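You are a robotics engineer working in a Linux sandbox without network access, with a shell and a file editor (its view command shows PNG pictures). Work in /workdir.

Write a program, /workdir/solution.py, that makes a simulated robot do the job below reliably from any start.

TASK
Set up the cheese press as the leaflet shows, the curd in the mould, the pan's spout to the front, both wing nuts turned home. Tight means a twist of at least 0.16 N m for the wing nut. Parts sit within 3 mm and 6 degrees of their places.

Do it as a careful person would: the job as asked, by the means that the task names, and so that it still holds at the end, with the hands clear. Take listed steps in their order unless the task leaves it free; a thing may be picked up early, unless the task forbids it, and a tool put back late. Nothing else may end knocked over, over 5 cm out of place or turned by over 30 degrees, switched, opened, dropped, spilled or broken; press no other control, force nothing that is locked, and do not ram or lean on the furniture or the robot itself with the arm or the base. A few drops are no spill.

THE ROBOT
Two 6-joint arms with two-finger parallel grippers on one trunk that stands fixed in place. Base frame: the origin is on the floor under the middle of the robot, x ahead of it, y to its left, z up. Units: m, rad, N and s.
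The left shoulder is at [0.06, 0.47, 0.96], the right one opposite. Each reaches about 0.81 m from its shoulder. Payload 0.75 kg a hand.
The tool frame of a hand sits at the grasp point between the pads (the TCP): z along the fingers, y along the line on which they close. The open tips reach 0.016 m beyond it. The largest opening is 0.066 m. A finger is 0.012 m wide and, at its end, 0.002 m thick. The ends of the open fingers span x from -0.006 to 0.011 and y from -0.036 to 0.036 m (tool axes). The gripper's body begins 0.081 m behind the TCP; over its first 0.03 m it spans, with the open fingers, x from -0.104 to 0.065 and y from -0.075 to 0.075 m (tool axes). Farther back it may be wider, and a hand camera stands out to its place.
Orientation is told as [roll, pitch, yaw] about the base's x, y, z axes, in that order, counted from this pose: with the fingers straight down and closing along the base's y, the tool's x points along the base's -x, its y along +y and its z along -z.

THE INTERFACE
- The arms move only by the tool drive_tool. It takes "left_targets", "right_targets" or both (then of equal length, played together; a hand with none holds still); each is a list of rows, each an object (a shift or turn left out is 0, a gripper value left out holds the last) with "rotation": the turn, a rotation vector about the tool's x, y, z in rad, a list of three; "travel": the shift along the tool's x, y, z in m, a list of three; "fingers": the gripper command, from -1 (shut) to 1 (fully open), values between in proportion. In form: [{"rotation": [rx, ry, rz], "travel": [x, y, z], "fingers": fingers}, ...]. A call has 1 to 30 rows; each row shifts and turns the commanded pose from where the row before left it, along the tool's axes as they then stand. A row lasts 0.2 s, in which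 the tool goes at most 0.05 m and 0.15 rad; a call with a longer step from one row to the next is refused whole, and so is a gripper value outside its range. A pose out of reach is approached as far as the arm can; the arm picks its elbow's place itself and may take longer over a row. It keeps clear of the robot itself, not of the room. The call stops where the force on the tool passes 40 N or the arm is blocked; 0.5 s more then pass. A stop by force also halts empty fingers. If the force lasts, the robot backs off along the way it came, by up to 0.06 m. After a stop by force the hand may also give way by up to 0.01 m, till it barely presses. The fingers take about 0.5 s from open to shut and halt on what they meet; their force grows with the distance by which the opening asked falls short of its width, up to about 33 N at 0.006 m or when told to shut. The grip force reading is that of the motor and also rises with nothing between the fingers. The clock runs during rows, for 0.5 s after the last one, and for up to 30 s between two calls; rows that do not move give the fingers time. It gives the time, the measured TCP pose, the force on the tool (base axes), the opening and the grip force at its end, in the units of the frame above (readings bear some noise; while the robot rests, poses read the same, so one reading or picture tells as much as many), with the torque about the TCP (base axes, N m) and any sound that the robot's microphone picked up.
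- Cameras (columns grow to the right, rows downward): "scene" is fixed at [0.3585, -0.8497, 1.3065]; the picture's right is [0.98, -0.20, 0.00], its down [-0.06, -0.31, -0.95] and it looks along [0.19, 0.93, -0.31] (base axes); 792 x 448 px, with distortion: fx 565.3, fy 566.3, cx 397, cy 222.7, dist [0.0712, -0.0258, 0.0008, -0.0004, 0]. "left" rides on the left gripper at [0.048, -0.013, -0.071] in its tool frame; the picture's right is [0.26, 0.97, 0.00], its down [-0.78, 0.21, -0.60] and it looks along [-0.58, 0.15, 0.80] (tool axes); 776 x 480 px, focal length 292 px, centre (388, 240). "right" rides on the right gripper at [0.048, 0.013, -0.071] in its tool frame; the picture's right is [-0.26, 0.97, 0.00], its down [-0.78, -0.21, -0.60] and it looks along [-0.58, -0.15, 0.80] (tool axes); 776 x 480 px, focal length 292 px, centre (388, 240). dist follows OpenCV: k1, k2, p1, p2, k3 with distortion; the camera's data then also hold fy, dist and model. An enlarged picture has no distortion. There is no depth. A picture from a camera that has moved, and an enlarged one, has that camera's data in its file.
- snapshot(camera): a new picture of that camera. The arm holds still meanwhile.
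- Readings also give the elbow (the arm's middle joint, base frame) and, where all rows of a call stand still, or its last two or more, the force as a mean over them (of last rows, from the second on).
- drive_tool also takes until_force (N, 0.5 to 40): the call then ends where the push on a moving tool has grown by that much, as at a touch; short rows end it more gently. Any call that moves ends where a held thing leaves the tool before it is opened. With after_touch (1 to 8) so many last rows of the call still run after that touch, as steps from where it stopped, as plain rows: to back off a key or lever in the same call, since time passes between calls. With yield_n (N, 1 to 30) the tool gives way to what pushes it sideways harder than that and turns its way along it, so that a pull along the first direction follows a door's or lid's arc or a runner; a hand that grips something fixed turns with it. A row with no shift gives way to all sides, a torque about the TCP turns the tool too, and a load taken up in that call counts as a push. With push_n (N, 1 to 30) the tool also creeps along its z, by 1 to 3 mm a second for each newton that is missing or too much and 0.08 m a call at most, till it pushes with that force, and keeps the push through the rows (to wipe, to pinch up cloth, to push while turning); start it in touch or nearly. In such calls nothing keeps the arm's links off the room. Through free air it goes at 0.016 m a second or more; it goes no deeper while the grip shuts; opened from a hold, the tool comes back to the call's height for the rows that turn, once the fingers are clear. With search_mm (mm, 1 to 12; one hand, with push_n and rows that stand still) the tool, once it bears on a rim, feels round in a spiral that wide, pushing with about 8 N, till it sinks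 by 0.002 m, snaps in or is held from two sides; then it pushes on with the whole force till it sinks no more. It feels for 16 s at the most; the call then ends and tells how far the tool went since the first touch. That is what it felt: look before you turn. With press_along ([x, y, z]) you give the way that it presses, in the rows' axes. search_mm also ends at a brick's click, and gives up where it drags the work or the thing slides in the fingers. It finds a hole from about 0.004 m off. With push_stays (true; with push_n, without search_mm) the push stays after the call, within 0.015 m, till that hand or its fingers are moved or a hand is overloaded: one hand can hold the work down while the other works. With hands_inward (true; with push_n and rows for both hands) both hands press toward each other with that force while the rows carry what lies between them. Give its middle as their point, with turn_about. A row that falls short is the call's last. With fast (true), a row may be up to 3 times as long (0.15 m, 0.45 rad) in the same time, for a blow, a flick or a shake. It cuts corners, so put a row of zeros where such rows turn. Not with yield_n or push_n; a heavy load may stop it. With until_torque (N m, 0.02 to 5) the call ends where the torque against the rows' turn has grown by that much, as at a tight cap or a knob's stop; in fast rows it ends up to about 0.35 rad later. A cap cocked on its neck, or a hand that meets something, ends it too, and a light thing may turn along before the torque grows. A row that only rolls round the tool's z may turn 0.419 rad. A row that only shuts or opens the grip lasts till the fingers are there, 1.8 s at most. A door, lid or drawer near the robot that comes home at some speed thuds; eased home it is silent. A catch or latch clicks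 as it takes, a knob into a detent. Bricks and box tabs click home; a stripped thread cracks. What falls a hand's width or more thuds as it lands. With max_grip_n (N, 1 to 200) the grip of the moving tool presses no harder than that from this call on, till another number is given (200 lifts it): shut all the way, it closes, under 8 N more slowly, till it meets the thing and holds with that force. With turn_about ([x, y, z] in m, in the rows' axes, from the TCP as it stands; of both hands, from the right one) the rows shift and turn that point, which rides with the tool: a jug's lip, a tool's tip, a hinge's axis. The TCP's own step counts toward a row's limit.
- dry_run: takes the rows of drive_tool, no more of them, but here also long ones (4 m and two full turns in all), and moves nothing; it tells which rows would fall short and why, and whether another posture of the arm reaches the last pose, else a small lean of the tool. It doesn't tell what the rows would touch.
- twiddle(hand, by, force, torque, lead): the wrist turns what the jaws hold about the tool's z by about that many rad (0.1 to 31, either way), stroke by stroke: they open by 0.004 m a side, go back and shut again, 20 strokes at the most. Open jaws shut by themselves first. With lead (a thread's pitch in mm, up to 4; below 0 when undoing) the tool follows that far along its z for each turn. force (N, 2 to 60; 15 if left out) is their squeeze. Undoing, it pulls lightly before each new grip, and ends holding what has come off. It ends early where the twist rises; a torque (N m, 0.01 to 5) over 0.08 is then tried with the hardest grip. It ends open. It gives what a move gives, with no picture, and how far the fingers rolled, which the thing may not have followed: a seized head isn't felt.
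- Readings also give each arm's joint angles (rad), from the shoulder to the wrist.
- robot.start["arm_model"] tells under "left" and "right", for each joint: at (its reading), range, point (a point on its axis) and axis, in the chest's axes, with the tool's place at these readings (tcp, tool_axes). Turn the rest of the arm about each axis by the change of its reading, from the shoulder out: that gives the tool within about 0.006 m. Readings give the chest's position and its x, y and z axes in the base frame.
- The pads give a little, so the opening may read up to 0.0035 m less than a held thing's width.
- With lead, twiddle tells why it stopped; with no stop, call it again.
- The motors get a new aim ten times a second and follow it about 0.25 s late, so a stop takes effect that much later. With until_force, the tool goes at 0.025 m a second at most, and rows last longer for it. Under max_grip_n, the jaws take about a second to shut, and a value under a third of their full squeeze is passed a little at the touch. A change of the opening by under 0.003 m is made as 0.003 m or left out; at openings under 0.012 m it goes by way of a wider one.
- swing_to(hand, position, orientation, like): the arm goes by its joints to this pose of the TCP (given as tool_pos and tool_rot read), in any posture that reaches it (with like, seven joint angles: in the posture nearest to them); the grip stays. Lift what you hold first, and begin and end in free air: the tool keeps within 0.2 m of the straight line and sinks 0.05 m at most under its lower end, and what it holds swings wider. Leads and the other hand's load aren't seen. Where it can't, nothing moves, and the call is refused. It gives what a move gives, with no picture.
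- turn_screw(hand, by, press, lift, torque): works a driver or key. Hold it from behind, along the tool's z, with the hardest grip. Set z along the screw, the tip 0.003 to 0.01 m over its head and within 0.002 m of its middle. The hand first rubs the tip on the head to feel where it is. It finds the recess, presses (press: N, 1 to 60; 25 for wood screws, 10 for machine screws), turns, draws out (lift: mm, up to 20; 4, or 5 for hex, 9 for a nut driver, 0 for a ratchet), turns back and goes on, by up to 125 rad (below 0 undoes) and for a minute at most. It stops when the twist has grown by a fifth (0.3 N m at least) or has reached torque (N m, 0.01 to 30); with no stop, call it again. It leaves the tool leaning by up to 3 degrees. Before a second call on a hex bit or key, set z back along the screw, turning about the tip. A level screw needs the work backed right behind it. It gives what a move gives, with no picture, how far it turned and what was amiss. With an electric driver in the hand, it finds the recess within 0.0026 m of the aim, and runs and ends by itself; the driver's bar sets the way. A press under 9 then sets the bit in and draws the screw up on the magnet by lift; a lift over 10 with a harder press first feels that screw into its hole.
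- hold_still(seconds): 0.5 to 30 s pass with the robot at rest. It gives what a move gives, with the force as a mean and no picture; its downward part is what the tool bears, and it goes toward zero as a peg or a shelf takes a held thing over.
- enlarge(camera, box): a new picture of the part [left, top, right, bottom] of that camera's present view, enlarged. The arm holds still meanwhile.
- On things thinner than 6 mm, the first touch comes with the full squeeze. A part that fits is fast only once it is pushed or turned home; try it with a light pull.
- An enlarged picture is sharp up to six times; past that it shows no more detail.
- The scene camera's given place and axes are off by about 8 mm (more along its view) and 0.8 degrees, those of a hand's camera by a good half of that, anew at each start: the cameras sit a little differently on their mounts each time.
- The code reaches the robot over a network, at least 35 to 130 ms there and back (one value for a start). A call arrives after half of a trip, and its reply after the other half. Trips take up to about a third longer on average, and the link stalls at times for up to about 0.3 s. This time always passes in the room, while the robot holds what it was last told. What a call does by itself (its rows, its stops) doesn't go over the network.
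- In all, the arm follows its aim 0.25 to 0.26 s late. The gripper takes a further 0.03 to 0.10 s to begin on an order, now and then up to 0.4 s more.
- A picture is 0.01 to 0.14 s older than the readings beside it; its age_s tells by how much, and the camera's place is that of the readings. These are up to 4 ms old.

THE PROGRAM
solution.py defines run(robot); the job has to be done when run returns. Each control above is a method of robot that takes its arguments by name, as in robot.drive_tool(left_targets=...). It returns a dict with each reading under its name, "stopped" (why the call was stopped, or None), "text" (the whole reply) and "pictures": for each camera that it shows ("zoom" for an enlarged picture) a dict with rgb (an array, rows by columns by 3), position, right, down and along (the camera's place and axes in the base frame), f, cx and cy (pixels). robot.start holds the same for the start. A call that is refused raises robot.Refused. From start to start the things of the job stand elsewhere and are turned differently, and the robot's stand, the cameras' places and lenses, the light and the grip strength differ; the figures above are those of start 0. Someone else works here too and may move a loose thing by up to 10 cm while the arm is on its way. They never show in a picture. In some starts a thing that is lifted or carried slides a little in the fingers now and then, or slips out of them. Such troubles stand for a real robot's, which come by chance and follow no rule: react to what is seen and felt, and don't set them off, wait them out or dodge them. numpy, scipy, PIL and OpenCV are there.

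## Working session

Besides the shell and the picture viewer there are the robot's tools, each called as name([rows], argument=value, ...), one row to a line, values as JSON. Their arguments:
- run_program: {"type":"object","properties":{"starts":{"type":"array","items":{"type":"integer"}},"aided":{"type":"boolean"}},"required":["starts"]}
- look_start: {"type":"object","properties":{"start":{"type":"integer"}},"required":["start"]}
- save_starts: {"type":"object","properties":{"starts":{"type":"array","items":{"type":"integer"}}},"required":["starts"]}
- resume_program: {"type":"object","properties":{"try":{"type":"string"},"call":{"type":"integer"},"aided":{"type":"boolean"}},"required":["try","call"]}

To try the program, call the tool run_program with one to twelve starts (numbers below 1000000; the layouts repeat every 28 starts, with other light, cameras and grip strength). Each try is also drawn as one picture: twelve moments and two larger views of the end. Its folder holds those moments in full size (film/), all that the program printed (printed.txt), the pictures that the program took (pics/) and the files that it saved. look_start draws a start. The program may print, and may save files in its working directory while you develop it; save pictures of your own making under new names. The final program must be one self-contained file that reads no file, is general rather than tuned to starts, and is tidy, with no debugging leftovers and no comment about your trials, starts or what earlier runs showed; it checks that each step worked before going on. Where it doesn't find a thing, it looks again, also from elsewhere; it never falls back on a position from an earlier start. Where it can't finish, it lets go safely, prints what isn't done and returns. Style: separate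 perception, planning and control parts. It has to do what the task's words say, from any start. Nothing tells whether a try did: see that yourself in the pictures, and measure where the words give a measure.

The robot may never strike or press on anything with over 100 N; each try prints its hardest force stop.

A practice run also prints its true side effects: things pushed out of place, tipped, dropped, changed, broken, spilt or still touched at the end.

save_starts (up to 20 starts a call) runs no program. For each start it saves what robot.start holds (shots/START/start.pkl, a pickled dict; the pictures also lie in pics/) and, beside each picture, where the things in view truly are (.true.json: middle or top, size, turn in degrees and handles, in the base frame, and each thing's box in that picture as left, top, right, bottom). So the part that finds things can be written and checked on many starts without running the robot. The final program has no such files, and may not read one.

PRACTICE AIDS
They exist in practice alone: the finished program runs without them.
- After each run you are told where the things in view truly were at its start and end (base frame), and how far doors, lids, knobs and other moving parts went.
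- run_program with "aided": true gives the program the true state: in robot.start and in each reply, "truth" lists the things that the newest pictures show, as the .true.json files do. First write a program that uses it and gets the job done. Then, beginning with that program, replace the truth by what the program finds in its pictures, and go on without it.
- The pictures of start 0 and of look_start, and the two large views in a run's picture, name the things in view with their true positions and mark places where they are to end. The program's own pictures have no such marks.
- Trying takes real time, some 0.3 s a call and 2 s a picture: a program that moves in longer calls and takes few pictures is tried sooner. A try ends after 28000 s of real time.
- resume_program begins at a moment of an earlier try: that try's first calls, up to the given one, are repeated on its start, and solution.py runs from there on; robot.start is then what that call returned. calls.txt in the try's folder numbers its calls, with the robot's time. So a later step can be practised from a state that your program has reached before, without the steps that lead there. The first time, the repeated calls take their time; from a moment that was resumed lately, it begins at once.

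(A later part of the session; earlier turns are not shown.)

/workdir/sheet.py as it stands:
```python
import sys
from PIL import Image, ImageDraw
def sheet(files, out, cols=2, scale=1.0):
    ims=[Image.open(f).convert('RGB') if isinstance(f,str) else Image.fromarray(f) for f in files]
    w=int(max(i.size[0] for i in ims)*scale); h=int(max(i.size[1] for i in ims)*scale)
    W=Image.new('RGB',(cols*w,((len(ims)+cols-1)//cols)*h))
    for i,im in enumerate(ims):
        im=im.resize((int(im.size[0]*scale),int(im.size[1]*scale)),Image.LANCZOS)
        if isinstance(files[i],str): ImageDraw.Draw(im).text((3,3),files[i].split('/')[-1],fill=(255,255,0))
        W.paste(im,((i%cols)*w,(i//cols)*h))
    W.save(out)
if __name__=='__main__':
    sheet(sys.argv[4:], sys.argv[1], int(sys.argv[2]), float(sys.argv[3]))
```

run_program(starts=[1,2,3,4,5,6], aided=true)

```text
start 1: the program ran to its end; ended at 29 s after 9 calls; force stops 0; side effects: none; picture: runs/020_start1/film.png
truly, at the start (base frame, m): press base middle [0.534, 0.095, 1.032], turned -178.0 degrees; drip pan middle [0.496, 0.479, 0.934], turned -92.0 degrees; draining grid middle [0.503, 0.282, 0.942], turned -137.0 degrees; cheese mould middle [0.369, 0.314, 0.962], turned -178.0 degrees; wrapped curd middle [0.36, 0.414, 0.952], turned -92.0 degrees; follower disc middle [0.372, 0.58, 0.935], turned -179.0 degrees; pusher block middle [0.293, -0.053, 0.933], turned -169.0 degrees; pressure bar middle [0.538, -0.283, 0.935], turned -89.0 degrees; press spring middle [0.495, -0.131, 0.945], turned -26.0 degrees; spring washer middle [0.453, -0.304, 0.935], turned -89.0 degrees; press spring middle [0.395, -0.18, 0.945], turned -113.0 degrees; spring washer middle [0.454, -0.369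, 0.935], turned -89.0 degrees; wing nut middle [0.367, -0.265, 0.937], turned -89.0 degrees; wing nut middle [0.346, -0.354, 0.934], turned 37.0 degrees; press parts board middle [0.453, -0.284, 0.928], turned -89.0 degrees; dairy board middle [0.444, 0.396, 0.92], turned -92.0 degrees
truly, at the end (base frame, m): press base middle [0.534, 0.095, 1.032], turned -178.0 degrees; drip pan middle [0.496, 0.479, 0.934], turned -92.0 degrees; draining grid middle [0.503, 0.282, 0.942], turned -137.0 degrees; cheese mould middle [0.369, 0.314, 0.962], turned -178.0 degrees; wrapped curd middle [0.36, 0.414, 0.952], turned -92.0 degrees; follower disc middle [0.372, 0.58, 0.935], turned -179.0 degrees; pusher block middle [0.339, -0.091, 0.933], turned 83.0 degrees; pressure bar middle [0.538, -0.283, 0.935], turned -89.0 degrees; press spring middle [0.495, -0.131, 0.945], turned -26.0 degrees; spring washer middle [0.453, -0.304, 0.935], turned -89.0 degrees; press spring middle [0.395, -0.18, 0.945], turned -113.0 degrees; spring washer middle [0.454, -0.369, 0.935], turned -89.0 degrees; wing nut middle [0.367, -0.265, 0.937], turned -89.0 degrees; wing nut middle [0.346, -0.354, 0.934], turned 37.0 degrees; press parts board middle [0.453, -0.284, 0.928], turned -89.0 degrees; baking cabinet left drawer middle [0.504, 0.178, 0.775], slid to 0.0 (shut 0.0, open 0.424)
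truly, parts that move: baking cabinet left drawer slides from 0 (shut) to 424 (open) mm: 0 at the start, 0 to 0 on the way, 0 at the end
vm 2 ['MemTotal:', '4080360', 'kB', 'MemFree:', '1640172', 'kB', 'MemAvailable:', '1985424', 'kB', 'Buffer'] 2 1
    if self.take(thing, first):
       ~~~~~~~~~^^^^^^^^^^^^^^
  File "solution.py", line 2135, in g
    try: r = f(*a, **k)
             ~^^^^^^^^^
  File "solution.py", line 1887, in take
    raise Lost(thing)
<run_path>.Lost: the pusher was lost from sight

start 2: the program ran to its end; ended at 106 s after 34 calls; force stops 0; side effects: press dish is still touched; picture: runs/020_start2/film.png
truly, at the start (base frame, m): press base middle [0.573, 0.105, 1.032], turned -92.0 degrees; drip pan middle [0.52, 0.523, 0.934], turned 108.0 degrees; draining grid middle [0.508, 0.348, 0.942], turned -97.0 degrees; cheese mould middle [0.364, 0.352, 0.962], turned -1.0 degrees; wrapped curd middle [0.366, 0.467, 0.952], turned -4.0 degrees; follower disc middle [0.373, 0.597, 0.939], turned 30.0 degrees; pusher block middle [0.384, -0.085, 0.957], turned 178.0 degrees; pressure bar middle [0.509, -0.267, 0.935], turned 94.0 degrees; press spring middle [0.578, -0.128, 0.945], turned -60.0 degrees; spring washer middle [0.438, -0.241, 0.935], turned -93.0 degrees; press spring middle [0.396, -0.149, 0.945], turned 100.0 degrees; spring washer middle [0.435, -0.306, 0.935], turned -93.0 degrees; wing nut middle [0.335, -0.249, 0.934], turned -146.0 degrees; wing nut middle [0.344, -0.311, 0.934], turned -48.0 degrees; press parts board middle [0.439, -0.221, 0.928], turned -93.0 degrees; dairy board middle [0.453, 0.431, 0.92], turned -97.0 degrees
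truly, at the end (base frame, m): press base middle [0.474, 0.11, 1.032], turned -134.0 degrees; drip pan middle [0.428, 0.143, 0.989], turned -134.0 degrees; draining grid middle [0.508, 0.348, 0.942], turned -97.0 degrees; cheese mould middle [0.364, 0.352, 0.962], turned -1.0 degrees; pusher block middle [0.384, -0.085, 0.957], turned 178.0 degrees; pressure bar middle [0.509, -0.267, 0.935], turned 94.0 degrees; press spring middle [0.578, -0.128, 0.945], turned -60.0 degrees; spring washer middle [0.438, -0.241, 0.935], turned -93.0 degrees; press spring middle [0.396, -0.149, 0.945], turned 100.0 degrees; spring washer middle [0.435, -0.306, 0.935], turned -93.0 degrees; wing nut middle [0.335, -0.249, 0.934], turned -146.0 degrees; wing nut middle [0.344, -0.311, 0.934], turned -48.0 degrees; dairy board middle [0.453, 0.431, 0.92], turned -97.0 degrees; press parts board middle [0.439, -0.221, 0.928], turned -93.0 degrees; walnut middle [0.82, 0.173, 0.936], turned 162.0 degrees
truly, parts that move: baking cabinet left drawer slides from 0 (shut) to 424 (open) mm: 0 at the start, 0 to 0 on the way, 0 at the end; citrus press lever turns from 0 (shut) to 112 (open) degrees: -0 at the start, -0 to -0 on the way, -0 at the end
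vm 2 ['MemTotal:', '4080360', 'kB', 'MemFree:', '1503812', 'kB', 'MemAvailable:', '1863440', 'kB', 'Buffer'] 2 1
    try: r = f(*a, **k)
             ~^^^^^^^^^
  File "solution.py", line 2012, in insert
    self.sight_seat(step, shots)
    ~~~~~~~~~~~~~~~^^^^^^^^^^^^^
  File "solution.py", line 1982, in sight_seat
    raise Lost(world.base)
<run_path>.Lost: the base was lost from sight

start 3: the program ran to its end; ended at 266 s after 138 calls; force stops 0; side effects: press curd is still touched; picture: runs/020_start3/film.png
truly, at the start (base frame, m): press base middle [0.506, -0.035, 1.032], turned -91.0 degrees; drip pan middle [0.508, 0.4, 0.934], turned -90.0 degrees; draining grid middle [0.534, 0.178, 0.942], turned 104.0 degrees; cheese mould middle [0.385, 0.215, 0.962], turned -90.0 degrees; wrapped curd middle [0.375, 0.33, 0.952], turned -90.0 degrees; follower disc middle [0.393, 0.516, 0.929], turned 6.0 degrees; pusher block middle [0.352, -0.485, 0.957], turned -97.0 degrees; pressure bar middle [0.563, -0.424, 0.935], turned 92.0 degrees; press spring middle [0.577, -0.228, 0.945], turned 80.0 degrees; spring washer middle [0.465, -0.354, 0.935], turned -91.0 degrees; press spring middle [0.428, -0.474, 0.945], turned 46.0 degrees; spring washer middle [0.464, -0.419, 0.935], turned -91.0 degrees; wing nut middle [0.411, -0.218, 0.934], turned 146.0 degrees; wing nut middle [0.391, -0.375, 0.934], turned 53.0 degrees; dairy board middle [0.46, 0.315, 0.92], turned -90.0 degrees; press parts board middle [0.465, -0.334, 0.928], turned -91.0 degrees
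truly, at the end (base frame, m): press base middle [0.404, -0.027, 1.032], turned -92.0 degrees; drip pan middle [0.39, -0.027, 0.952], turned -92.0 degrees; draining grid middle [0.405, -0.027, 0.964], turned -92.0 degrees; cheese mould middle [0.405, -0.027, 0.989], turned -74.0 degrees; wrapped curd middle [0.374, 0.332, 0.98], turned -90.0 degrees; follower disc middle [0.393, 0.516, 0.929], turned 6.0 degrees; pusher block middle [0.352, -0.485, 0.957], turned -97.0 degrees; pressure bar middle [0.563, -0.424, 0.935], turned 92.0 degrees; press spring middle [0.577, -0.228, 0.945], turned 80.0 degrees; spring washer middle [0.465, -0.354, 0.935], turned -91.0 degrees; press spring middle [0.428, -0.474, 0.945], turned 46.0 degrees; spring washer middle [0.464, -0.419, 0.935], turned -91.0 degrees; wing nut middle [0.411, -0.218, 0.934], turned 146.0 degrees; wing nut middle [0.391, -0.375, 0.934], turned 53.0 degrees; dairy board middle [0.46, 0.315, 0.92], turned -90.0 degrees; jar cabinet right drawer middle [0.504, 0.492, 0.775], slid to 0.0 (shut 0.0, open 0.424)
truly, parts that move: jar cabinet right drawer slides from 0 (shut) to 424 (open) mm: 0 at the start, 0 to 0 on the way, 0 at the end; baking cabinet left drawer slides from 0 (shut) to 424 (open) mm: 0 at the start, 0 to 0 on the way, 0 at the end; baking cabinet right drawer slides from 0 (shut) to 424 (open) mm: 0 at the start, 0 to 0 on the way, 0 at the end
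vm 2 ['MemTotal:', '4080360', 'kB', 'MemFree:', '1443984', 'kB', 'MemAvailable:', '1797308', 'kB', 'Buffer'] 2 1
    try: r = f(*a, **k)
             ~^^^^^^^^^
  File "solution.py", line 1903, in take
    self.check_load(arm)
    ~~~~~~~~~~~~~~~^^^^^
  File "solution.py", line 1911, in check_load
    raise Lost(load.thing)
<run_path>.Lost: the curd was lost from sight

start 4: the program ran to its end; ended at 58 s after 18 calls; force stops 0; side effects: none; picture: runs/020_start4/film.png
truly, at the start (base frame, m): press base middle [0.583, -0.121, 1.032], turned 174.0 degrees; drip pan middle [0.511, 0.328, 0.934], turned -82.0 degrees; draining grid middle [0.586, 0.154, 0.942], turned -138.0 degrees; cheese mould middle [0.414, 0.145, 0.962], turned 85.0 degrees; wrapped curd middle [0.388, 0.241, 0.952], turned -82.0 degrees; follower disc middle [0.368, 0.389, 0.938], turned 175.0 degrees; pusher block middle [0.403, -0.357, 0.957], turned 104.0 degrees; pressure bar middle [0.571, -0.429, 0.935], turned 97.0 degrees; press spring middle [0.314, -0.271, 0.935], turned 163.0 degrees; spring washer middle [0.46, -0.465, 0.935], turned -90.0 degrees; press spring middle [0.327, -0.591, 0.945], turned 61.0 degrees; spring washer middle [0.46, -0.53, 0.935], turned -90.0 degrees; wing nut middle [0.373, -0.433, 0.934], turned 56.0 degrees; wing nut middle [0.391, -0.516, 0.934], turned -94.0 degrees; press parts board middle [0.46, -0.445, 0.928], turned -90.0 degrees; dairy board middle [0.475, 0.237, 0.92], turned -82.0 degrees
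truly, at the end (base frame, m): press base middle [0.501, -0.114, 1.032], turned 169.0 degrees; drip pan middle [0.511, 0.328, 0.934], turned -82.0 degrees; draining grid middle [0.586, 0.154, 0.942], turned -138.0 degrees; cheese mould middle [0.414, 0.145, 0.962], turned 85.0 degrees; wrapped curd middle [0.388, 0.241, 0.952], turned -82.0 degrees; follower disc middle [0.368, 0.389, 0.938], turned 175.0 degrees; pusher block middle [0.403, -0.357, 0.957], turned 104.0 degrees; pressure bar middle [0.571, -0.429, 0.935], turned 97.0 degrees; press spring middle [0.314, -0.271, 0.935], turned 163.0 degrees; spring washer middle [0.46, -0.465, 0.935], turned -90.0 degrees; press spring middle [0.327, -0.591, 0.945], turned 61.0 degrees; spring washer middle [0.46, -0.53, 0.935], turned -90.0 degrees; wing nut middle [0.373, -0.433, 0.934], turned 56.0 degrees; wing nut middle [0.391, -0.516, 0.934], turned -94.0 degrees; baking cabinet left drawer middle [0.504, -0.022, 0.775], slid to 0.0 (shut 0.0, open 0.424); walnut middle [0.835, -0.074, 0.936], turned -126.0 degrees
truly, parts that move: baking cabinet left drawer slides from 0 (shut) to 424 (open) mm: 0 at the start, 0 to 0 on the way, 0 at the end
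vm 2 ['MemTotal:', '4080360', 'kB', 'MemFree:', '1662876', 'kB', 'MemAvailable:', '2008000', 'kB', 'Buffer'] 2 1
    self.drag(*pull)
    ~~~~~~~~~^^^^^^^
  File "solution.py", line 2135, in g
    try: r = f(*a, **k)
             ~^^^^^^^^^
  File "solution.py", line 1950, in drag
    raise Lost(world.base)
<run_path>.Lost: the base was lost from sight

start 5: the program ran to its end; ended at 225 s after 104 calls; force stops 0; side effects: press curd is still touched; picture: runs/020_start5/film.png
truly, at the start (base frame, m): press base middle [0.539, 0.129, 1.032], turned -84.0 degrees; drip pan middle [0.552, 0.556, 0.934], turned -93.0 degrees; draining grid middle [0.556, 0.356, 0.942], turned 91.0 degrees; cheese mould middle [0.419, 0.378, 0.962], turned -93.0 degrees; wrapped curd middle [0.415, 0.493, 0.952], turned -93.0 degrees; follower disc middle [0.422, 0.654, 0.936], turned 4.0 degrees; pusher block middle [0.466, -0.117, 0.957], turned -9.0 degrees; pressure bar middle [0.468, -0.367, 0.933], turned -166.0 degrees; press spring middle [0.361, -0.049, 0.935], turned 80.0 degrees; spring washer middle [0.512, -0.216, 0.935], turned -90.0 degrees; press spring middle [0.625, -0.117, 0.945], turned -176.0 degrees; spring washer middle [0.513, -0.281, 0.935], turned -90.0 degrees; wing nut middle [0.422, -0.211, 0.934], turned 39.0 degrees; wing nut middle [0.428, -0.272, 0.937], turned -90.0 degrees; press parts board middle [0.512, -0.196, 0.928], turned -90.0 degrees; dairy board middle [0.499, 0.474, 0.92], turned -93.0 degrees
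truly, at the end (base frame, m): press base middle [0.463, 0.133, 1.032], turned -117.0 degrees; drip pan middle [0.449, 0.14, 0.952], turned -116.0 degrees; draining grid middle [0.462, 0.133, 0.964], turned -117.0 degrees; cheese mould middle [0.463, 0.133, 0.989], turned -117.0 degrees; wrapped curd middle [0.414, 0.494, 0.98], turned -94.0 degrees; follower disc middle [0.422, 0.654, 0.936], turned 4.0 degrees; pusher block middle [0.466, -0.117, 0.957], turned -9.0 degrees; pressure bar middle [0.468, -0.367, 0.933], turned -166.0 degrees; press spring middle [0.361, -0.049, 0.935], turned 80.0 degrees; spring washer middle [0.512, -0.216, 0.935], turned -90.0 degrees; press spring middle [0.625, -0.117, 0.945], turned -176.0 degrees; spring washer middle [0.513, -0.281, 0.935], turned -90.0 degrees; wing nut middle [0.422, -0.211, 0.934], turned 39.0 degrees; wing nut middle [0.428, -0.272, 0.937], turned -90.0 degrees; dairy board middle [0.499, 0.474, 0.92], turned -93.0 degrees; jar cabinet right drawer middle [0.554, 0.642, 0.775], slid to 0.0 (shut 0.0, open 0.424)
truly, parts that move: baking cabinet left drawer slides from 0 (shut) to 424 (open) mm: 0 at the start, 0 to 0 on the way, 0 at the end; baking cabinet right drawer slides from 0 (shut) to 424 (open) mm: 0 at the start, 0 to 0 on the way, 0 at the end; jar cabinet right drawer slides from 0 (shut) to 424 (open) mm: 0 at the start, 0 to 0 on the way, 0 at the end
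vm 2 ['MemTotal:', '4080360', 'kB', 'MemFree:', '1659508', 'kB', 'MemAvailable:', '2002340', 'kB', 'Buffer'] 2 1
    try: r = f(*a, **k)
             ~^^^^^^^^^
  File "solution.py", line 1903, in take
    self.check_load(arm)
    ~~~~~~~~~~~~~~~^^^^^
  File "solution.py", line 1911, in check_load
    raise Lost(load.thing)
<run_path>.Lost: the curd was lost from sight

start 6: the program ran to its end; ended at 159 s after 65 calls; force stops 0; side effects: none; picture: runs/020_start6/film.png
truly, at the start (base frame, m): press base middle [0.574, 0.165, 1.032], turned 179.0 degrees; drip pan middle [0.505, 0.604, 0.934], turned 170.0 degrees; draining grid middle [0.537, 0.345, 0.942], turned -76.0 degrees; cheese mould middle [0.37, 0.432, 0.962], turned -102.0 degrees; wrapped curd middle [0.383, 0.547, 0.952], turned -102.0 degrees; follower disc middle [0.388, 0.709, 0.936], turned -138.0 degrees; pusher block middle [0.418, 0.097, 0.933], turned 3.0 degrees; pressure bar middle [0.524, -0.118, 0.935], turned -89.0 degrees; press spring middle [0.517, -0.288, 0.945], turned -89.0 degrees; spring washer middle [0.473, -0.165, 0.935], turned -90.0 degrees; press spring middle [0.581, -0.184, 0.945], turned -71.0 degrees; spring washer middle [0.473, -0.23, 0.935], turned -90.0 degrees; wing nut middle [0.382, -0.009, 0.934], turned 1.0 degrees; wing nut middle [0.388, -0.22, 0.937], turned -90.0 degrees; press parts board middle [0.473, -0.145, 0.928], turned -90.0 degrees; dairy board middle [0.463, 0.515, 0.92], turned -102.0 degrees
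truly, at the end (base frame, m): press base middle [0.491, 0.19, 1.032], turned -166.0 degrees; drip pan middle [0.503, 0.604, 0.969], turned 168.0 degrees; draining grid middle [0.506, 0.416, 0.942], turned -83.0 degrees; cheese mould middle [0.37, 0.432, 0.962], turned -102.0 degrees; wrapped curd middle [0.383, 0.547, 0.952], turned -102.0 degrees; pusher block middle [0.362, -0.086, 0.957], turned -29.0 degrees; pressure bar middle [0.524, -0.118, 0.935], turned -89.0 degrees; press spring middle [0.517, -0.288, 0.945], turned -89.0 degrees; spring washer middle [0.473, -0.165, 0.935], turned -90.0 degrees; press spring middle [0.581, -0.184, 0.945], turned -71.0 degrees; spring washer middle [0.473, -0.23, 0.935], turned -90.0 degrees; wing nut middle [0.382, -0.009, 0.934], turned 1.0 degrees; wing nut middle [0.388, -0.22, 0.937], turned -90.0 degrees; dairy board middle [0.463, 0.515, 0.92], turned -102.0 degrees; steel mixing bowl middle [0.75, 0.92, 0.977], turned -90.0 degrees; citrus press lever middle [0.887, 0.68, 1.075], turned to -0.0 degrees (shut 0.0, open 112.0)
truly, parts that move: baking cabinet left drawer slides from 0 (shut) to 424 (open) mm: 0 at the start, 0 to 0 on the way, 0 at the end; baking cabinet right drawer slides from 0 (shut) to 424 (open) mm: 0 at the start, 0 to 0 on the way, 0 at the end; citrus press lever turns from 0 (shut) to 112 (open) degrees: -0 at the start, -0 to -0 on the way, -0 at the end
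vm 2 ['MemTotal:', '4080360', 'kB', 'MemFree:', '1655484', 'kB', 'MemAvailable:', '1998316', 'kB', 'Buffer'] 2 1
    if self.take(thing, first):
       ~~~~~~~~~^^^^^^^^^^^^^^
  File "solution.py", line 2135, in g
    try: r = f(*a, **k)
             ~^^^^^^^^^
  File "solution.py", line 1899, in take
    raise Lost(thing)
<run_path>.Lost: the pan was lost from sight
```

```bash
cd /workdir && for s in 1 2 4 6; do echo "== $s"; cut -c1-170 runs/020_start$s/log.txt | grep -v '^  ' | grep -v Traceback; done
```

```text
== 1
#4 t8 r13  checkpoint 4 find_front 
#4 t8 r13  find_front 
#6 t11 r21   fit1 press press v1 sup 0.50 d [-0.49 -0.47 -1.09] [ 0. -0.  0.]
#6 t11 r21   lettering -> 68.3 0s
#6 t11 r46  plan_workplace -> [[376.  32. 913.] y-88 11.8] 25s
#6 t11 r46  checkpoint 5 place_base  [376.  32. 913.] y-88
#6 t11 r46  place_base  [376.  32. 913.] y-88
#6 t11 r51   plan_transfer -> [<left lean 42 az -79 at [301. -85. 932.] c0.0> <left lean -50 az -265 at [425. 650. 914.] c0.1 FINAL>] 3s
#6 t11 r51   take  pusher[295. -54. 932.] t89 <left lean 42 az -79 at [301. -85. 932.] c0.0>
#9 t29 r74    fit2 thing pusher v1 sup 0.09 d [ 5.73 -2.88  1.18] [-5.6 -1.   9.8]
#9 t29 r74    !! take Lost the pusher was lost from sight
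#9 t29 r74   !! place_base Lost the pusher was lost from sight
<run_path>.Lost: the pusher was lost from sight

#9 t29 r74  end
== 2
#4 t8 r14  checkpoint 4 find_front 
#4 t8 r14  find_front 
#6 t11 r22   fit1 press press v1 sup 0.55 d [ 0.68  0.12 -0.33] [0.  0.  0.1]
#6 t11 r22   lettering -> 22.8 0s
#6 t11 r42  plan_workplace -> [[415. 112. 916.] y-121 14.4] 20s
#6 t11 r42  checkpoint 5 place_base  [415. 112. 916.] y-121
#6 t11 r42  place_base  [415. 112. 916.] y-121
#6 t11 r49   plan_drag -> [<left lean 59 az -15 at [574.  17. 916.] c0.0> [-0.1  0.   0. ] [512. 104. 916.] y-113] 7s
#6 t11 r49   drag  <left lean 59 az -15 at [574.  17. 916.] c0.0> [-0.1  0.   0. ] [512. 104. 916.] y-113
#9 t29 r66    fit2 press press v1 sup 0.63 d [-1.07 -0.49  0.24] [ 0.  -0.  -0.2]
#10 t31 r68    settle 1 [ 0.48 -0.74  0.69]
#11 t32 r69    shut -> 7.5 F [-8.7 10.2  0.9]
#15 t38 r83    fit3 press press v1 sup 0.59 d [13.02 13.24  0.29] [ 0.  -0.  -0.1]
#15 t38 r90   plan_drag -> [<left lean -49 az -173 at [487.  30. 916.] c0.0> [-0.1  0.   0. ] [451.  99. 916.] y-133] 7s
#15 t38 r90   drag  <left lean -49 az -173 at [487.  30. 916.] c0.0> [-0.1  0.   0. ] [451.  99. 916.] y-133
#17 t47 r100    fit4 press press v1 sup 0.64 d [ 0.87 -0.2  -0.32] [-0. -0.  0.]
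#18 t49 r102    settle 1 [0.23 1.31 0.19]
#19 t50 r103    shut -> 7.5 F [-7.2 12.1 -0.3]
#23 t57 r115    fit5 press press v1 sup 0.35 d [17.44  9.87  0.05] [ 0.  -0.  -0.3]
#23 t57 r196   plan_drag ->  81s
#23 t57 r196  checkpoint 22 fit  step0:pan
#23 t57 r196  fit  step0:pan
#23 t57 r197   plan_transfer -> [<left lean 9 az -72 at [502. 525. 925.] c0.0> <left lean 9 az 46 at [469. 109. 944.] c0.1 FINAL>] 0s
#23 t57 r197   take  pan[516. 529. 934.] t0 <left lean 9 az -72 at [502. 525. 925.] c0.0>
#26 t94 r229    fit6 thing pan v1 sup 0.47 d [ 0.27 -0.48 -0.23] [-1.   0.4  0.8]
#28 t95 r232    fit7 thing pan v1 sup 0.42 d [ 0.04  0.06 -0.06] [ 0.  -0.   0.3]
#29 t96 r233    settle 1 [-0.17 -0.11 -0.83]
#30 t98 r235    shut -> 1.7 F [4.5 1.3 6.7]
#32 t99 r240    fit8 load pan v1 sup 0.51 d [-0.16  0.23  0.1 ] [ 0.3  1.  -0.2]
#32 t99 r240   plan_transfer -> [<left lean 10 az 46 at [469. 109. 944.] c0.1 FINAL>] 0s
#32 t99 r240   insert  step0:pan <left lean 10 az 46 at [469. 109. 944.] c0.1 FINAL>
#34 t106 r256    fit9 load pan v1 sup 0.46 d [-0.84  0.17 -0.03] [-0.1 -3.1  0. ]
#34 t106 r256    fit10 press press v1 sup 0.00 d [ 0. -0.  0.] [0. 0. 0.]
#34 t106 r256    !! insert Lost the base was lost from sight
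#34 t106 r256   !! fit Lost the base was lost from sight
<run_path>.Lost: the base was lost from sight

#34 t106 r256  end
== 4
#4 t6 r10  checkpoint 4 find_front 
#4 t6 r10  find_front 
#6 t10 r18   fit1 press press v1 sup 0.61 d [ 0.88 -0.08 -0.46] [-0.  -0.   0.1]
#6 t10 r18   lettering -> 1.55 0s
#6 t10 r46  plan_workplace -> [[ 419. -121.  916.] y-171 9.87] 28s
#6 t10 r46  checkpoint 5 place_base  [ 419. -121.  916.] y-171
#6 t10 r46  place_base  [ 419. -121.  916.] y-171
#6 t10 r54   plan_drag -> [<right lean -50 az -140 at [ 673. -130.  916.] c0.0> [-0.1   0.02  0.  ] [ 480. -107.  916.] y176] 8s
#6 t10 r54   drag  <right lean -50 az -140 at [ 673. -130.  916.] c0.0> [-0.1   0.02  0.  ] [ 480. -107.  916.] y176
#9 t32 r80    fit2 press press v1 sup 0.72 d [-0.01 -0.25  0.08] [-0. -0.  0.]
#11 t35 r85    settle 2 [0.48 0.03 0.37]
#12 t36 r87    shut -> 7.5 F [17.6  9.7  0.4]
#16 t42 r102    fit3 press press v1 sup 0.40 d [ 7.26 -4.65 -0.23] [-0.  -0.  -7.2]
#16 t42 r127   plan_drag -> [<right lean -50 az -101 at [ 580. -129.  916.] c0.0> [-0.06  0.01  0.  ] [ 428. -100.  916.] y169] 25s
#16 t42 r127   drag  <right lean -50 az -101 at [ 580. -129.  916.] c0.0> [-0.06  0.01  0.  ] [ 428. -100.  916.] y169
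#18 t58 r145    fit4 press press v1 sup 0.22 d [ 2.96  1.15 -0.88] [-0.  -0.  -0.9]
#18 t58 r145    !! drag Lost the base was lost from sight
#18 t58 r145   !! place_base Lost the base was lost from sight
<run_path>.Lost: the base was lost from sight

#18 t58 r145  end
== 6
#4 t8 r13  checkpoint 4 find_front 
#4 t8 r13  find_front 
#6 t12 r22   fit1 press press v1 sup 0.56 d [ 0.95  2.87 -1.76] [ 0.   0.  -0.3]
#6 t12 r22   lettering -> 1.09 0s
#6 t12 r45  plan_workplace -> [[382. 164. 916.] y-91 21.4] 23s
#6 t12 r45  checkpoint 5 place_base  [382. 164. 916.] y-91
#6 t12 r45  place_base  [382. 164. 916.] y-91
#6 t12 r50   plan_transfer -> [<left lean 10 az 13 at [544. 340. 927.] c0.0> <left lean 9 az 6 at [514. 411. 928.] c0.0 FINAL>] 1s
#6 t12 r50   take  grid[544. 340. 944.] t0 <left lean 10 az 13 at [544. 340. 927.] c0.0>
#10 t32 r75    fit2 thing grid v1 sup 0.62 d [ 0.42 -0.28  0.66] [0.  0.2 0.4]
#12 t34 r82    fit3 thing grid v1 sup 0.56 d [ 0.23 -0.07  0.21] [-0.1 -0.1  0.1]
#15 t38 r87    settle 3 [-0.49  1.14 -0.33]
#16 t39 r88    shut -> 3.1 F [ 5.4 -2.2  0.1]
#18 t40 r95    fit4 load grid v1 sup 0.58 d [ 0.02 -0.19  0.27] [-0.2  0.1  0.1]
#18 t40 r95   plan_transfer -> [<left lean 9 az 6 at [514. 411. 928.] c0.0 FINAL>] 1s
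#18 t40 r95   put_down  <left lean 9 az 6 at [514. 411. 928.] c0.0 FINAL>
#20 t43 r102    fit5 load grid v1 sup 0.59 d [-0.03  0.06  0.19] [-0.   0.  -0.1]
#21 t45 r105    settle 1 [-0.14  0.54 -1.36]
#25 t49 r113    fit6 thing grid v1 sup 0.62 d [-0.66 -0.05 -0.19] [ 0.3 -0.4  0. ]
#25 t49 r124   plan_transfer -> [<left lean -24 az -266 at [427.  61. 936.] c0.8> <left lean 70 az -20 at [389. -81. 928.] c0.2 FINAL>] 10s
#25 t49 r124   take  pusher[425.  93. 936.] t89 <left lean -24 az -266 at [427.  61. 936.] c0.8>
#28 t60 r138    fit7 thing pusher v1 sup 0.89 d [ 0.74 -0.26 -1.33] [0.3 0.  0.1]
#30 t62 r142    fit8 thing pusher v1 sup 0.90 d [ 0.06 -0.37 -0.27] [-0.2 -0.  -0.1]
#33 t66 r148    settle 3 [-0.78  1.4  -1.96]
#34 t67 r149    shut -> 34.5 F [ 8.2 -7.5  0. ]
#36 t68 r154    fit9 load pusher v1 sup 0.86 d [ 0.39 -0.29 -0.06] [ 0.1 -0.  -0.5]
#36 t68 r156   plan_transfer -> [<left lean 70 az -12 at [371. -93. 928.] c0.1 FINAL>] 2s
#36 t68 r156   put_down  <left lean 70 az -12 at [371. -93. 928.] c0.1 FINAL>
#38 t74 r167    fit10 load pusher v1 sup 0.71 d [0.02 0.13 0.29] [0.  0.1 0. ]
#41 t78 r173    settle 3 [-0.05 -0.75  0.22]
#45 t83 r182    fit11 thing pusher v1 sup 0.70 d [-1.09  1.66 -3.88] [ 0.1 -0.3  0. ]
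#45 t83 r192   plan_drag -> [<left lean 59 az -61 at [677. 161. 916.] c0.0> [-0.09  0.03  0.  ] [489. 183. 916.] y-173] 10s
#45 t83 r192   drag  <left lean 59 az -61 at [677. 161. 916.] c0.0> [-0.09  0.03  0.  ] [489. 183. 916.] y-173
#48 t100 r222    fit12 press press v1 sup 0.60 d [-0.75 -1.83  2.59] [ 0.  -0.  -0.1]
#49 t102 r225    settle 1 [ 0.84 -0.02  0.35]
#50 t103 r226    shut -> 7.5 F [-13.8   4.5  -0.7]
#54 t109 r240    fit13 press press v1 sup 0.52 d [9.15 3.2  1.47] [-0.  -0.   5.8]
#54 t109 r292   plan_drag ->  52s
#54 t109 r292  checkpoint 53 fit  step0:pan
#54 t109 r292  fit  step0:pan
#54 t109 r292   plan_transfer -> [<left lean 1 az -10 at [510. 586. 928.] c0.0> <left lean 0 az 13 at [498. 187. 946.] c0.0 FINAL>] 0s
#54 t109 r292   take  pan[512. 600. 937.] t1 <left lean 1 az -10 at [510. 586. 928.] c0.0>
#57 t144 r323    fit14 thing pan v1 sup 0.42 d [ 1.47 -0.4   1.1 ] [-1.9 -1.7  1. ]
#59 t146 r326    fit15 thing pan v1 sup 0.42 d [-0.94  0.15 -0.13] [1.  2.4 0.2]
#62 t150 r333    settle 3 [-1.29  0.66 -1.65]
#63 t156 r343    shut -> 9.9 F [ 6.2  2.8 13.2]
#65 t159 r349    !! take Lost the pan was lost from sight
#65 t159 r349   !! fit Lost the pan was lost from sight
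<run_path>.Lost: the pan was lost from sight

#65 t159 r349  end
```

```bash
cd /workdir && for s in 3; do echo "== $s"; cut -c1-150 runs/020_start$s/log.txt | grep -v '^  ' | grep -v Traceback; done
```

```text
== 3
#4 t6 r8  checkpoint 4 find_front 
#4 t6 r8  find_front 
#6 t10 r17   fit1 press press v1 sup 0.60 d [ 1.28 -0.29 -0.81] [-0.  -0.  -0.2]
#6 t10 r17   lettering -> 39.5 0s
#6 t10 r32  plan_workplace -> [[368. -17. 915.] y-91 16.1] 14s
#6 t10 r32  checkpoint 5 place_base  [368. -17. 915.] y-91
#6 t10 r32  place_base  [368. -17. 915.] y-91
#6 t10 r41   plan_drag -> [<left lean -50 az -181 at [509.  58. 915.] c0.0> [-0.1   0.02  0.  ] [445. -13. 915.] y-69] 9s
#6 t10 r41   drag  <left lean -50 az -181 at [509.  58. 915.] c0.0> [-0.1   0.02  0.  ] [445. -13. 915.] y-69
#10 t34 r65    fit2 press press v1 sup 0.77 d [-1.53 -0.35  0.33] [ 0.  -0.   0.2]
#11 t36 r67    settle 1 [-0.07  0.46  0.63]
#12 t37 r69    shut -> 7.4 F [-8.4 10.9 -0.1]
#16 t44 r82    fit3 press press v1 sup 0.70 d [9.07 4.97 0.43] [-0.   0.   0.8]
#16 t44 r89   plan_drag -> [<right lean -50 az -83 at [489. -96. 915.] c0.0> [-0.1  -0.02  0.  ] [393. -19. 915.] y-91] 7s
#16 t44 r89   drag  <right lean -50 az -83 at [489. -96. 915.] c0.0> [-0.1  -0.02  0.  ] [393. -19. 915.] y-91
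#20 t57 r104    fit4 press press v1 sup 0.72 d [1.04 1.26 0.33] [-0.  -0.  -0.2]
#23 t61 r108    settle 3 [0.2  0.22 0.92]
#24 t62 r110    shut -> 7.4 F [ 5.   2.  -0.1]
#28 t68 r122    fit5 press press v1 sup 0.73 d [12.66 -8.37  0.05] [-0.  -0.  -0.8]
#28 t68 r205   plan_drag ->  83s
#28 t68 r205  checkpoint 27 fit  step0:pan
#28 t68 r205  fit  step0:pan
#28 t68 r205   plan_transfer -> [<left lean 30 az -59 at [523. 399. 925.] c0.0> <left lean 30 az -62 at [405. -27. 943.] c0.0 FINAL>] 0s
#28 t68 r205   take  pan[509. 399. 934.] t0 <left lean 30 az -59 at [523. 399. 925.] c0.0>
#32 t105 r239    fit6 thing pan v1 sup 0.46 d [ 0.28 -0.26  0.16] [ 0.4 -0.6 -0.6]
#34 t107 r243    fit7 thing pan v1 sup 0.46 d [-0.36 -0.   -0.41] [-0.2  0.9 -0.3]
#37 t111 r247    settle 3 [0.44 0.09 0.16]
#38 t112 r248    shut -> 2.6 F [ 9.1 -0.6  0.4]
#40 t113 r253    fit8 load pan v1 sup 0.43 d [ 1.46 -0.47  0.39] [-0.3 -0.2 -2.3]
#40 t113 r254    fit9 load pan v1 sup 0.41 d [ 1.41 -0.56  0.33] [-0.1 -0.4 -2.3]
#40 t113 r254   plan_transfer -> [<left lean 29 az -64 at [405. -27. 943.] c0.0 FINAL>] 0s
#40 t113 r254   insert  step0:pan <left lean 29 az -64 at [405. -27. 943.] c0.0 FINAL>
#42 t123 r274    fit10 load pan v1 sup 0.45 d [ 0.64 -0.01  0.21] [ 0.4  0.3 -0.6]
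#42 t123 r274    fit11 press press v1 sup 0.63 d [ 0.28 -4.09 -1.64] [-0. -0.  0.]
#44 t125 r278    fit12 load pan v1 sup 0.47 d [-0.02  0.01  0.01] [ 0.1 -0.   0. ]
#44 t125 r278    fit13 press press v2 sup 0.50 d [-0.13  1.35  1.19] [-0.  -0.  -0.5]
#47 t128 r283    settle 3 [-0.12 -0.17 -2.82]
#48 t128 r285    fit14 load pan v1 sup 0.47 d [-0.01  0.01  0.  ] [-0. -0. -0.]
#48 t128 r285    fit15 press press v3 sup 0.50 d [-1.08  2.05  0.88] [-0.   0.   0.7]
#51 t131 r290    settle 3 [ 0.18  0.32 -1.62]
#52 t131 r292    fit16 load pan v1 sup 0.46 d [ 0.02 -0.02  0.01] [ 0. -0. -0.]
#52 t131 r292    fit17 press press v3 sup 0.51 d [ 0.01 -0.05 -0.02] [-0.  0. -0.]
#54 t134 r297    fit18 load pan v1 sup 0.44 d [-0.01  0.01  0.  ] [0. 0. 0.]
#54 t134 r297    fit19 load pan v1 sup 0.44 d [-0.    0.01  0.  ] [0. 0. 0.]
#58 t138 r305    fit20 thing pan v1 sup 0.54 d [-0.1  -0.08 -0.24] [-0.  -0.  -0.2]
#58 t138 r305  checkpoint 57 fit  step1:grid
#58 t138 r305  fit  step1:grid
#58 t138 r308   plan_transfer -> [<left lean 9 az 11 at [534. 176. 925.] c0.0> <left lean 9 az 61 at [505. 294. 926.] c0.0> <left lean 59 az -118 at [
#58 t138 r308   take  grid[534. 176. 942.] t0 <left lean 9 az 11 at [534. 176. 925.] c0.0>
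#60 t148 r322    fit21 thing grid v1 sup 0.64 d [ 0.05 -0.32  0.05] [ 0.2 -0.   2.8]
#62 t150 r326    fit22 thing grid v1 sup 0.59 d [-0.09 -0.07 -0.2 ] [ 0.1  0.  -0.5]
#64 t153 r328    settle 2 [0.85 0.14 0.06]
#65 t154 r329    shut -> 2.9 F [-4.4  1.4 -1.2]
#67 t155 r333    fit23 load grid v1 sup 0.55 d [-0.09 -0.09 -0.01] [ 0.   0.1 -0.2]
#67 t155 r339   plan_transfer -> [<left lean 10 az 61 at [505. 294. 926.] c0.0> <left lean 59 az -118 at [505. 294. 926.] c0.2> <left lean 60 az -2 at
#67 t155 r339   put_down  <left lean 10 az 61 at [505. 294. 926.] c0.0>
#69 t165 r354    fit24 load grid v1 sup 0.58 d [ 0.05 -0.02  0.13] [-0.1 -0.1 -0. ]
#70 t166 r357    settle 1 [ 0.13  0.44 -1.11]
#74 t170 r364    fit25 thing grid v1 sup 0.64 d [ 0.63  0.31 -0.44] [0.1 0.1 0.3]
#74 t170 r364   plan_transfer -> [<left lean 59 az -118 at [506. 295. 926.] c0.2> <left lean 60 az -2 at [404. -28. 947.] c1.0 FINAL>] 0s
#74 t170 r364   take  grid[506. 295. 943.] t0 <left lean 59 az -118 at [506. 295. 926.] c0.2>
#76 t175 r373    fit26 thing grid v1 sup 0.56 d [ 0.45  0.75 -0.73] [ 0.  -0.2  0.7]
#78 t177 r378    fit27 thing grid v1 sup 0.58 d [-0.18 -0.09  0.21] [ 0.   0.  -0.3]
#81 t181 r382    settle 3 [-0.2   0.22 -1.24]
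#82 t182 r384    shut -> 2.9 F [7.5 1.3 0.4]
#84 t184 r388    fit28 load grid v1 sup 0.55 d [-0.1  -0.11  0.61] [ 0.1  0.  -0.4]
#84 t184 r389   plan_transfer -> [<left lean 60 az -2 at [404. -28. 947.] c0.9 FINAL>] 0s
#84 t184 r389   insert  step1:grid <left lean 60 az -2 at [404. -28. 947.] c0.9 FINAL>
#87 t201 r430    fit29 load grid v1 sup 0.58 d [ 0.3  -0.02  0.02] [ 0.1  0.  -0.1]
#87 t201 r430    fit30 press press v1 sup 0.64 d [-1.2   0.01  0.21] [ 0.   0.  -0.6]
#87 t201 r430    fit31 thing pan v1 sup 0.53 d [ 0.37 -0.07  0.  ] [ 0. -0. -0.]
#88 t201 r433    fit32 load grid v1 sup 0.58 d [ 0.01 -0.   -0.02] [ 0. -0.  0.]
#88 t201 r433    fit33 press press v2 sup 0.66 d [ 0.11 -0.01 -0.15] [0.  0.  0.1]
#88 t201 r433    fit34 thing pan v1 sup 0.52 d [ 0.01 -0.03  0.04] [ 0. -0. -0.]
#91 t205 r440    settle 3 [-0.08 -0.26  0.56]
#92 t205 r442    fit35 load grid v1 sup 0.60 d [-0.01  0.01  0.02] [-0.1 -0.  -0. ]
#92 t205 r442    fit36 press press v3 sup 0.60 d [ 0.62 -0.07 -0.39] [0.  0.  0.3]
#92 t205 r442    fit37 thing pan v1 sup 0.72 d [ 0.15 -0.31  0.01] [-0. -0. -0.]
#94 t207 r447    settle 2 [ 0.46 -0.22  0.42]
#95 t207 r449    fit38 load grid v1 sup 0.60 d [ 0.01  0.   -0.01] [-0.  0. -0.]
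#95 t207 r449    fit39 press press v3 sup 0.64 d [-0.27  0.28  0.12] [-0.  -0.  -0.2]
#95 t207 r449    fit40 thing pan v1 sup 0.73 d [-0.03 -0.15  0.03] [-0. -0. -0.]
#97 t210 r457    fit41 load grid v1 sup 0.49 d [0.2  0.01 0.11] [-0.1 -0.3  0.1]
#101 t214 r464    fit42 thing grid v1 sup 0.61 d [-0.38  0.44  0.31] [ 0.1 -0.2  0.1]
#101 t214 r464  checkpoint 100 fit  step2:mould
#101 t214 r464  fit  step2:mould
#101 t214 r464   plan_transfer -> [<left lean 40 az -60 at [385. 214. 927.] c0.0> <left lean 40 az -47 at [404. -28. 952.] c0.0 FINAL>] 0s
#101 t214 r464   take  mould[385. 214. 964.] t0 <left lean 40 az -60 at [385. 214. 927.] c0.0>
#103 t219 r473    fit43 thing mould v1 sup 0.69 d [-2.59  1.98 -0.16] [ 0.3  0.1 -0. ]
#105 t220 r476    fit44 thing mould v1 sup 0.68 d [ 0.34 -0.44 -0.59] [-0.1 -0.  -0. ]
#107 t223 r480    settle 2 [ 0.21  0.51 -0.68]
#108 t224 r481    shut -> 2.6 F [-1.1  0.5 -0.3]
#110 t226 r485    fit45 load mould v1 sup 0.71 d [ 1.61 -0.75 -1.58] [-1.  -0.5 -0.7]
#110 t226 r485   plan_transfer -> [<left lean 39 az -48 at [404. -28. 952.] c0.0 FINAL>] 0s
#110 t226 r485   insert  step2:mould <left lean 39 az -48 at [404. -28. 952.] c0.0 FINAL>
#112 t232 r498    fit46 load mould v1 sup 0.68 d [-0.01 -0.05  0.2 ] [ 0.1 -0.1 -0.1]
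#112 t232 r498    fit47 press press v1 sup 0.63 d [ 0.59 -0.19  0.39] [-0.   0.   0.6]
#112 t232 r498    fit48 thing grid v1 sup 0.56 d [-0.89  0.4  -0.07] [ 0. -0. -0.]
#113 t232 r500    fit49 load mould v1 sup 0.68 d [-0.01  0.01  0.  ] [-0. -0.  0.]
#113 t232 r501    fit50 press press v2 sup 0.66 d [ 0.02  0.02 -0.07] [-0.  0.  0.]
#113 t232 r501    fit51 thing grid v1 sup 0.52 d [-0.3   0.23  0.04] [-0. -0.  0.]
#116 t236 r508    settle 3 [1.51 0.06 0.44]
#117 t236 r509    fit52 load mould v1 sup 0.68 d [-0.05  0.04 -0.  ] [-0. -0.  0.]
#117 t236 r509    fit53 press press v3 sup 0.61 d [ 0.03  0.02 -0.1 ] [-0.  0.  0.]
#117 t236 r509    fit54 thing grid v1 sup 0.53 d [ 0.01  0.06 -0.36] [ 0. -0.  0.]
#120 t240 r515    settle 3 [0.17 0.5  0.19]
#121 t240 r516    fit55 load mould v1 sup 0.69 d [-0.03  0.02  0.01] [-0. -0.  0.]
#121 t240 r517    fit56 press press v3 sup 0.57 d [-0.02 -0.03  0.06] [ 0.  0. -0.]
#121 t240 r517    fit57 thing grid v1 sup 0.56 d [-0.22  0.15 -0.22] [ 0. -0.  0.]
#123 t242 r523    fit58 load mould v1 sup 0.70 d [-0.01  0.03 -0.07] [-0.1  0.   0. ]
#127 t246 r529    fit59 thing mould v1 sup 0.68 d [-0.68  1.05  2.04] [-0.1  0.1 -0. ]
#127 t246 r529  checkpoint 126 fit  step3:curd
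#127 t246 r529  fit  step3:curd
#127 t246 r533   plan_transfer -> [<left lean 49 az -74 at [376. 329. 926.] c0.1> <left lean 50 az -17 at [403. -27. 989.] c0.1 FINAL>] 4s
#127 t246 r533   take  curd[376. 329. 953.] t0 <left lean 49 az -74 at [376. 329. 926.] c0.1>
#130 t256 r545    fit60 thing curd v1 sup 0.48 d [-0.28 -1.05 -1.14] [ 0.2 -0.  -0. ]
#132 t258 r548    fit61 thing curd v1 sup 0.44 d [0.23 0.47 0.17] [-0.1  0.   0. ]
#135 t262 r552    settle 3 [-0.43 -1.01 -0.45]
#136 t264 r555    shut -> 57.0 F [7.7 0.4 0. ]
#138 t266 r559    fit62 load curd v1 sup 0.26 d [-1.1  -2.42  1.79] [-0.2 -0.4 -0. ]
#138 t266 r559    fit63 load curd v1 sup 0.17 d [-6.05  1.32  7.41] [1.  5.1 0.3]
#138 t266 r559    !! take Lost the curd was lost from sight
#138 t266 r559   !! fit Lost the curd was lost from sight
<run_path>.Lost: the curd was lost from sight

#138 t266 r559  end
```

```bash
cd /workdir && python3 sheet.py /tmp/a.png 3 0.66 runs/020_start2/fit005.jpg runs/020_start2/fit009.jpg runs/020_start4/fit003.jpg runs/020_start4/fit004.jpg runs/020_start6/fit014.jpg runs/020_start6/fit015.jpg runs/020_start3/fit061.jpg runs/020_start3/fit062.jpg runs/020_start3/fit059.jpg runs/020_start3/fit011.jpg runs/020_start3/fit015.jpg runs/020_start3/fit056.jpg; cat /tmp/d1.txt /tmp/d2.txt | sort -n | cut -c1-160 | tail -15
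```

```text
13 0.029 48s boa .82?,.64 bas .70 gri .60 fol .70 pan .58 cur .61 bar .80 mou .58 nut .56,.60 pus .57 was .65,.68 spr .63,.64
14 0.031 58s boa .78,.62 bas .61 gri .48 fol .54 pan .46 cur .55 bar .78 mou .51 nut .53,.42 pus .61 was .60,.58 spr .50,.57
15 0.044 40s boa .75,.72 bas .67 gri .66 fol .69 pan .58 cur .57 bar .74 mou .64 nut .58,.50 pus .51 was .60,.57 spr .52,.36
16 0.025 34s boa .89,.63 bas .61 gri .50 fol .61 pan .48 cur .55 bar .90 mou .49 nut .68,.56 pus .60 was .70,.73 spr .51,.73
17 0.044 34s boa .84,.76 bas .69 gri .64 fol .72 pan .62 cur .62 bar .88 mou .65 nut .56,.61 pus .66 was .69,.70 spr .73,.60FALSE
18 0.023 31s boa .75,.71? bas .73 gri .63 fol .67 pan .64 cur .63 bar .81 mou .61 nut .58,.60 pus .66 was .66,.65 spr .64,.64
19 0.033 33s boa .81?,.62 bas .69 gri .59 fol .66 pan .56 cur .57 bar .75 mou .59 nut .68,.57 pus .67 was .67,.64 spr .69,.60
20 0.028 33s boa .86,.66 bas .64 gri .51 fol .53 pan .49 cur .55 bar .75 mou .50 nut .59,.64 pus .65 was .64,.65 spr .58,.64
21 0.033 33s boa .84,.59? bas .58 gri .54 fol .58 pan .52 cur .57 bar .85 mou .52 nut .64,.69 pus .71 was .72,.70 spr .69,.68
22 0.023 116s boa .79,.63 bas .66 gri .60 fol .70 pan .58 cur .64 bar .79 mou .53 nut .58,.46 pus .62 was .64,.65 spr .58,.63
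23 0.022 37s boa .55,.67 bas .65 gri .50 fol .58 pan .49 cur .55 bar .68 mou .52 nut .63,.58 pus .61 was .61,.67 spr .57,.65
24 0.034 112s boa .79,.67 bas .65 gri .66 fol .71 pan .61 cur .65 bar .75 mou .59 nut .61,.53 pus .63 was .62,.61 spr .64,.49
25 0.033 100s boa .80,.67 bas .68 gri .61 fol .68 pan .58 cur .60 bar .85 mou .58 nut .64,.62 pus .80 was .71,.69 spr .67,.70
26 0.032 77s boa .75,.62 bas .65 gri .55 fol .60 pan .50 cur .60 bar .87 mou .58 nut .58,.56 pus .66 was .66,.66 spr .49,.67
27 0.022 160s boa .80,.66 bas .67 gri .64 fol .69 pan .63 cur .59 bar .77 mou .63 nut .53,.44 pus .61 was .63,.63 spr .55,.42
```

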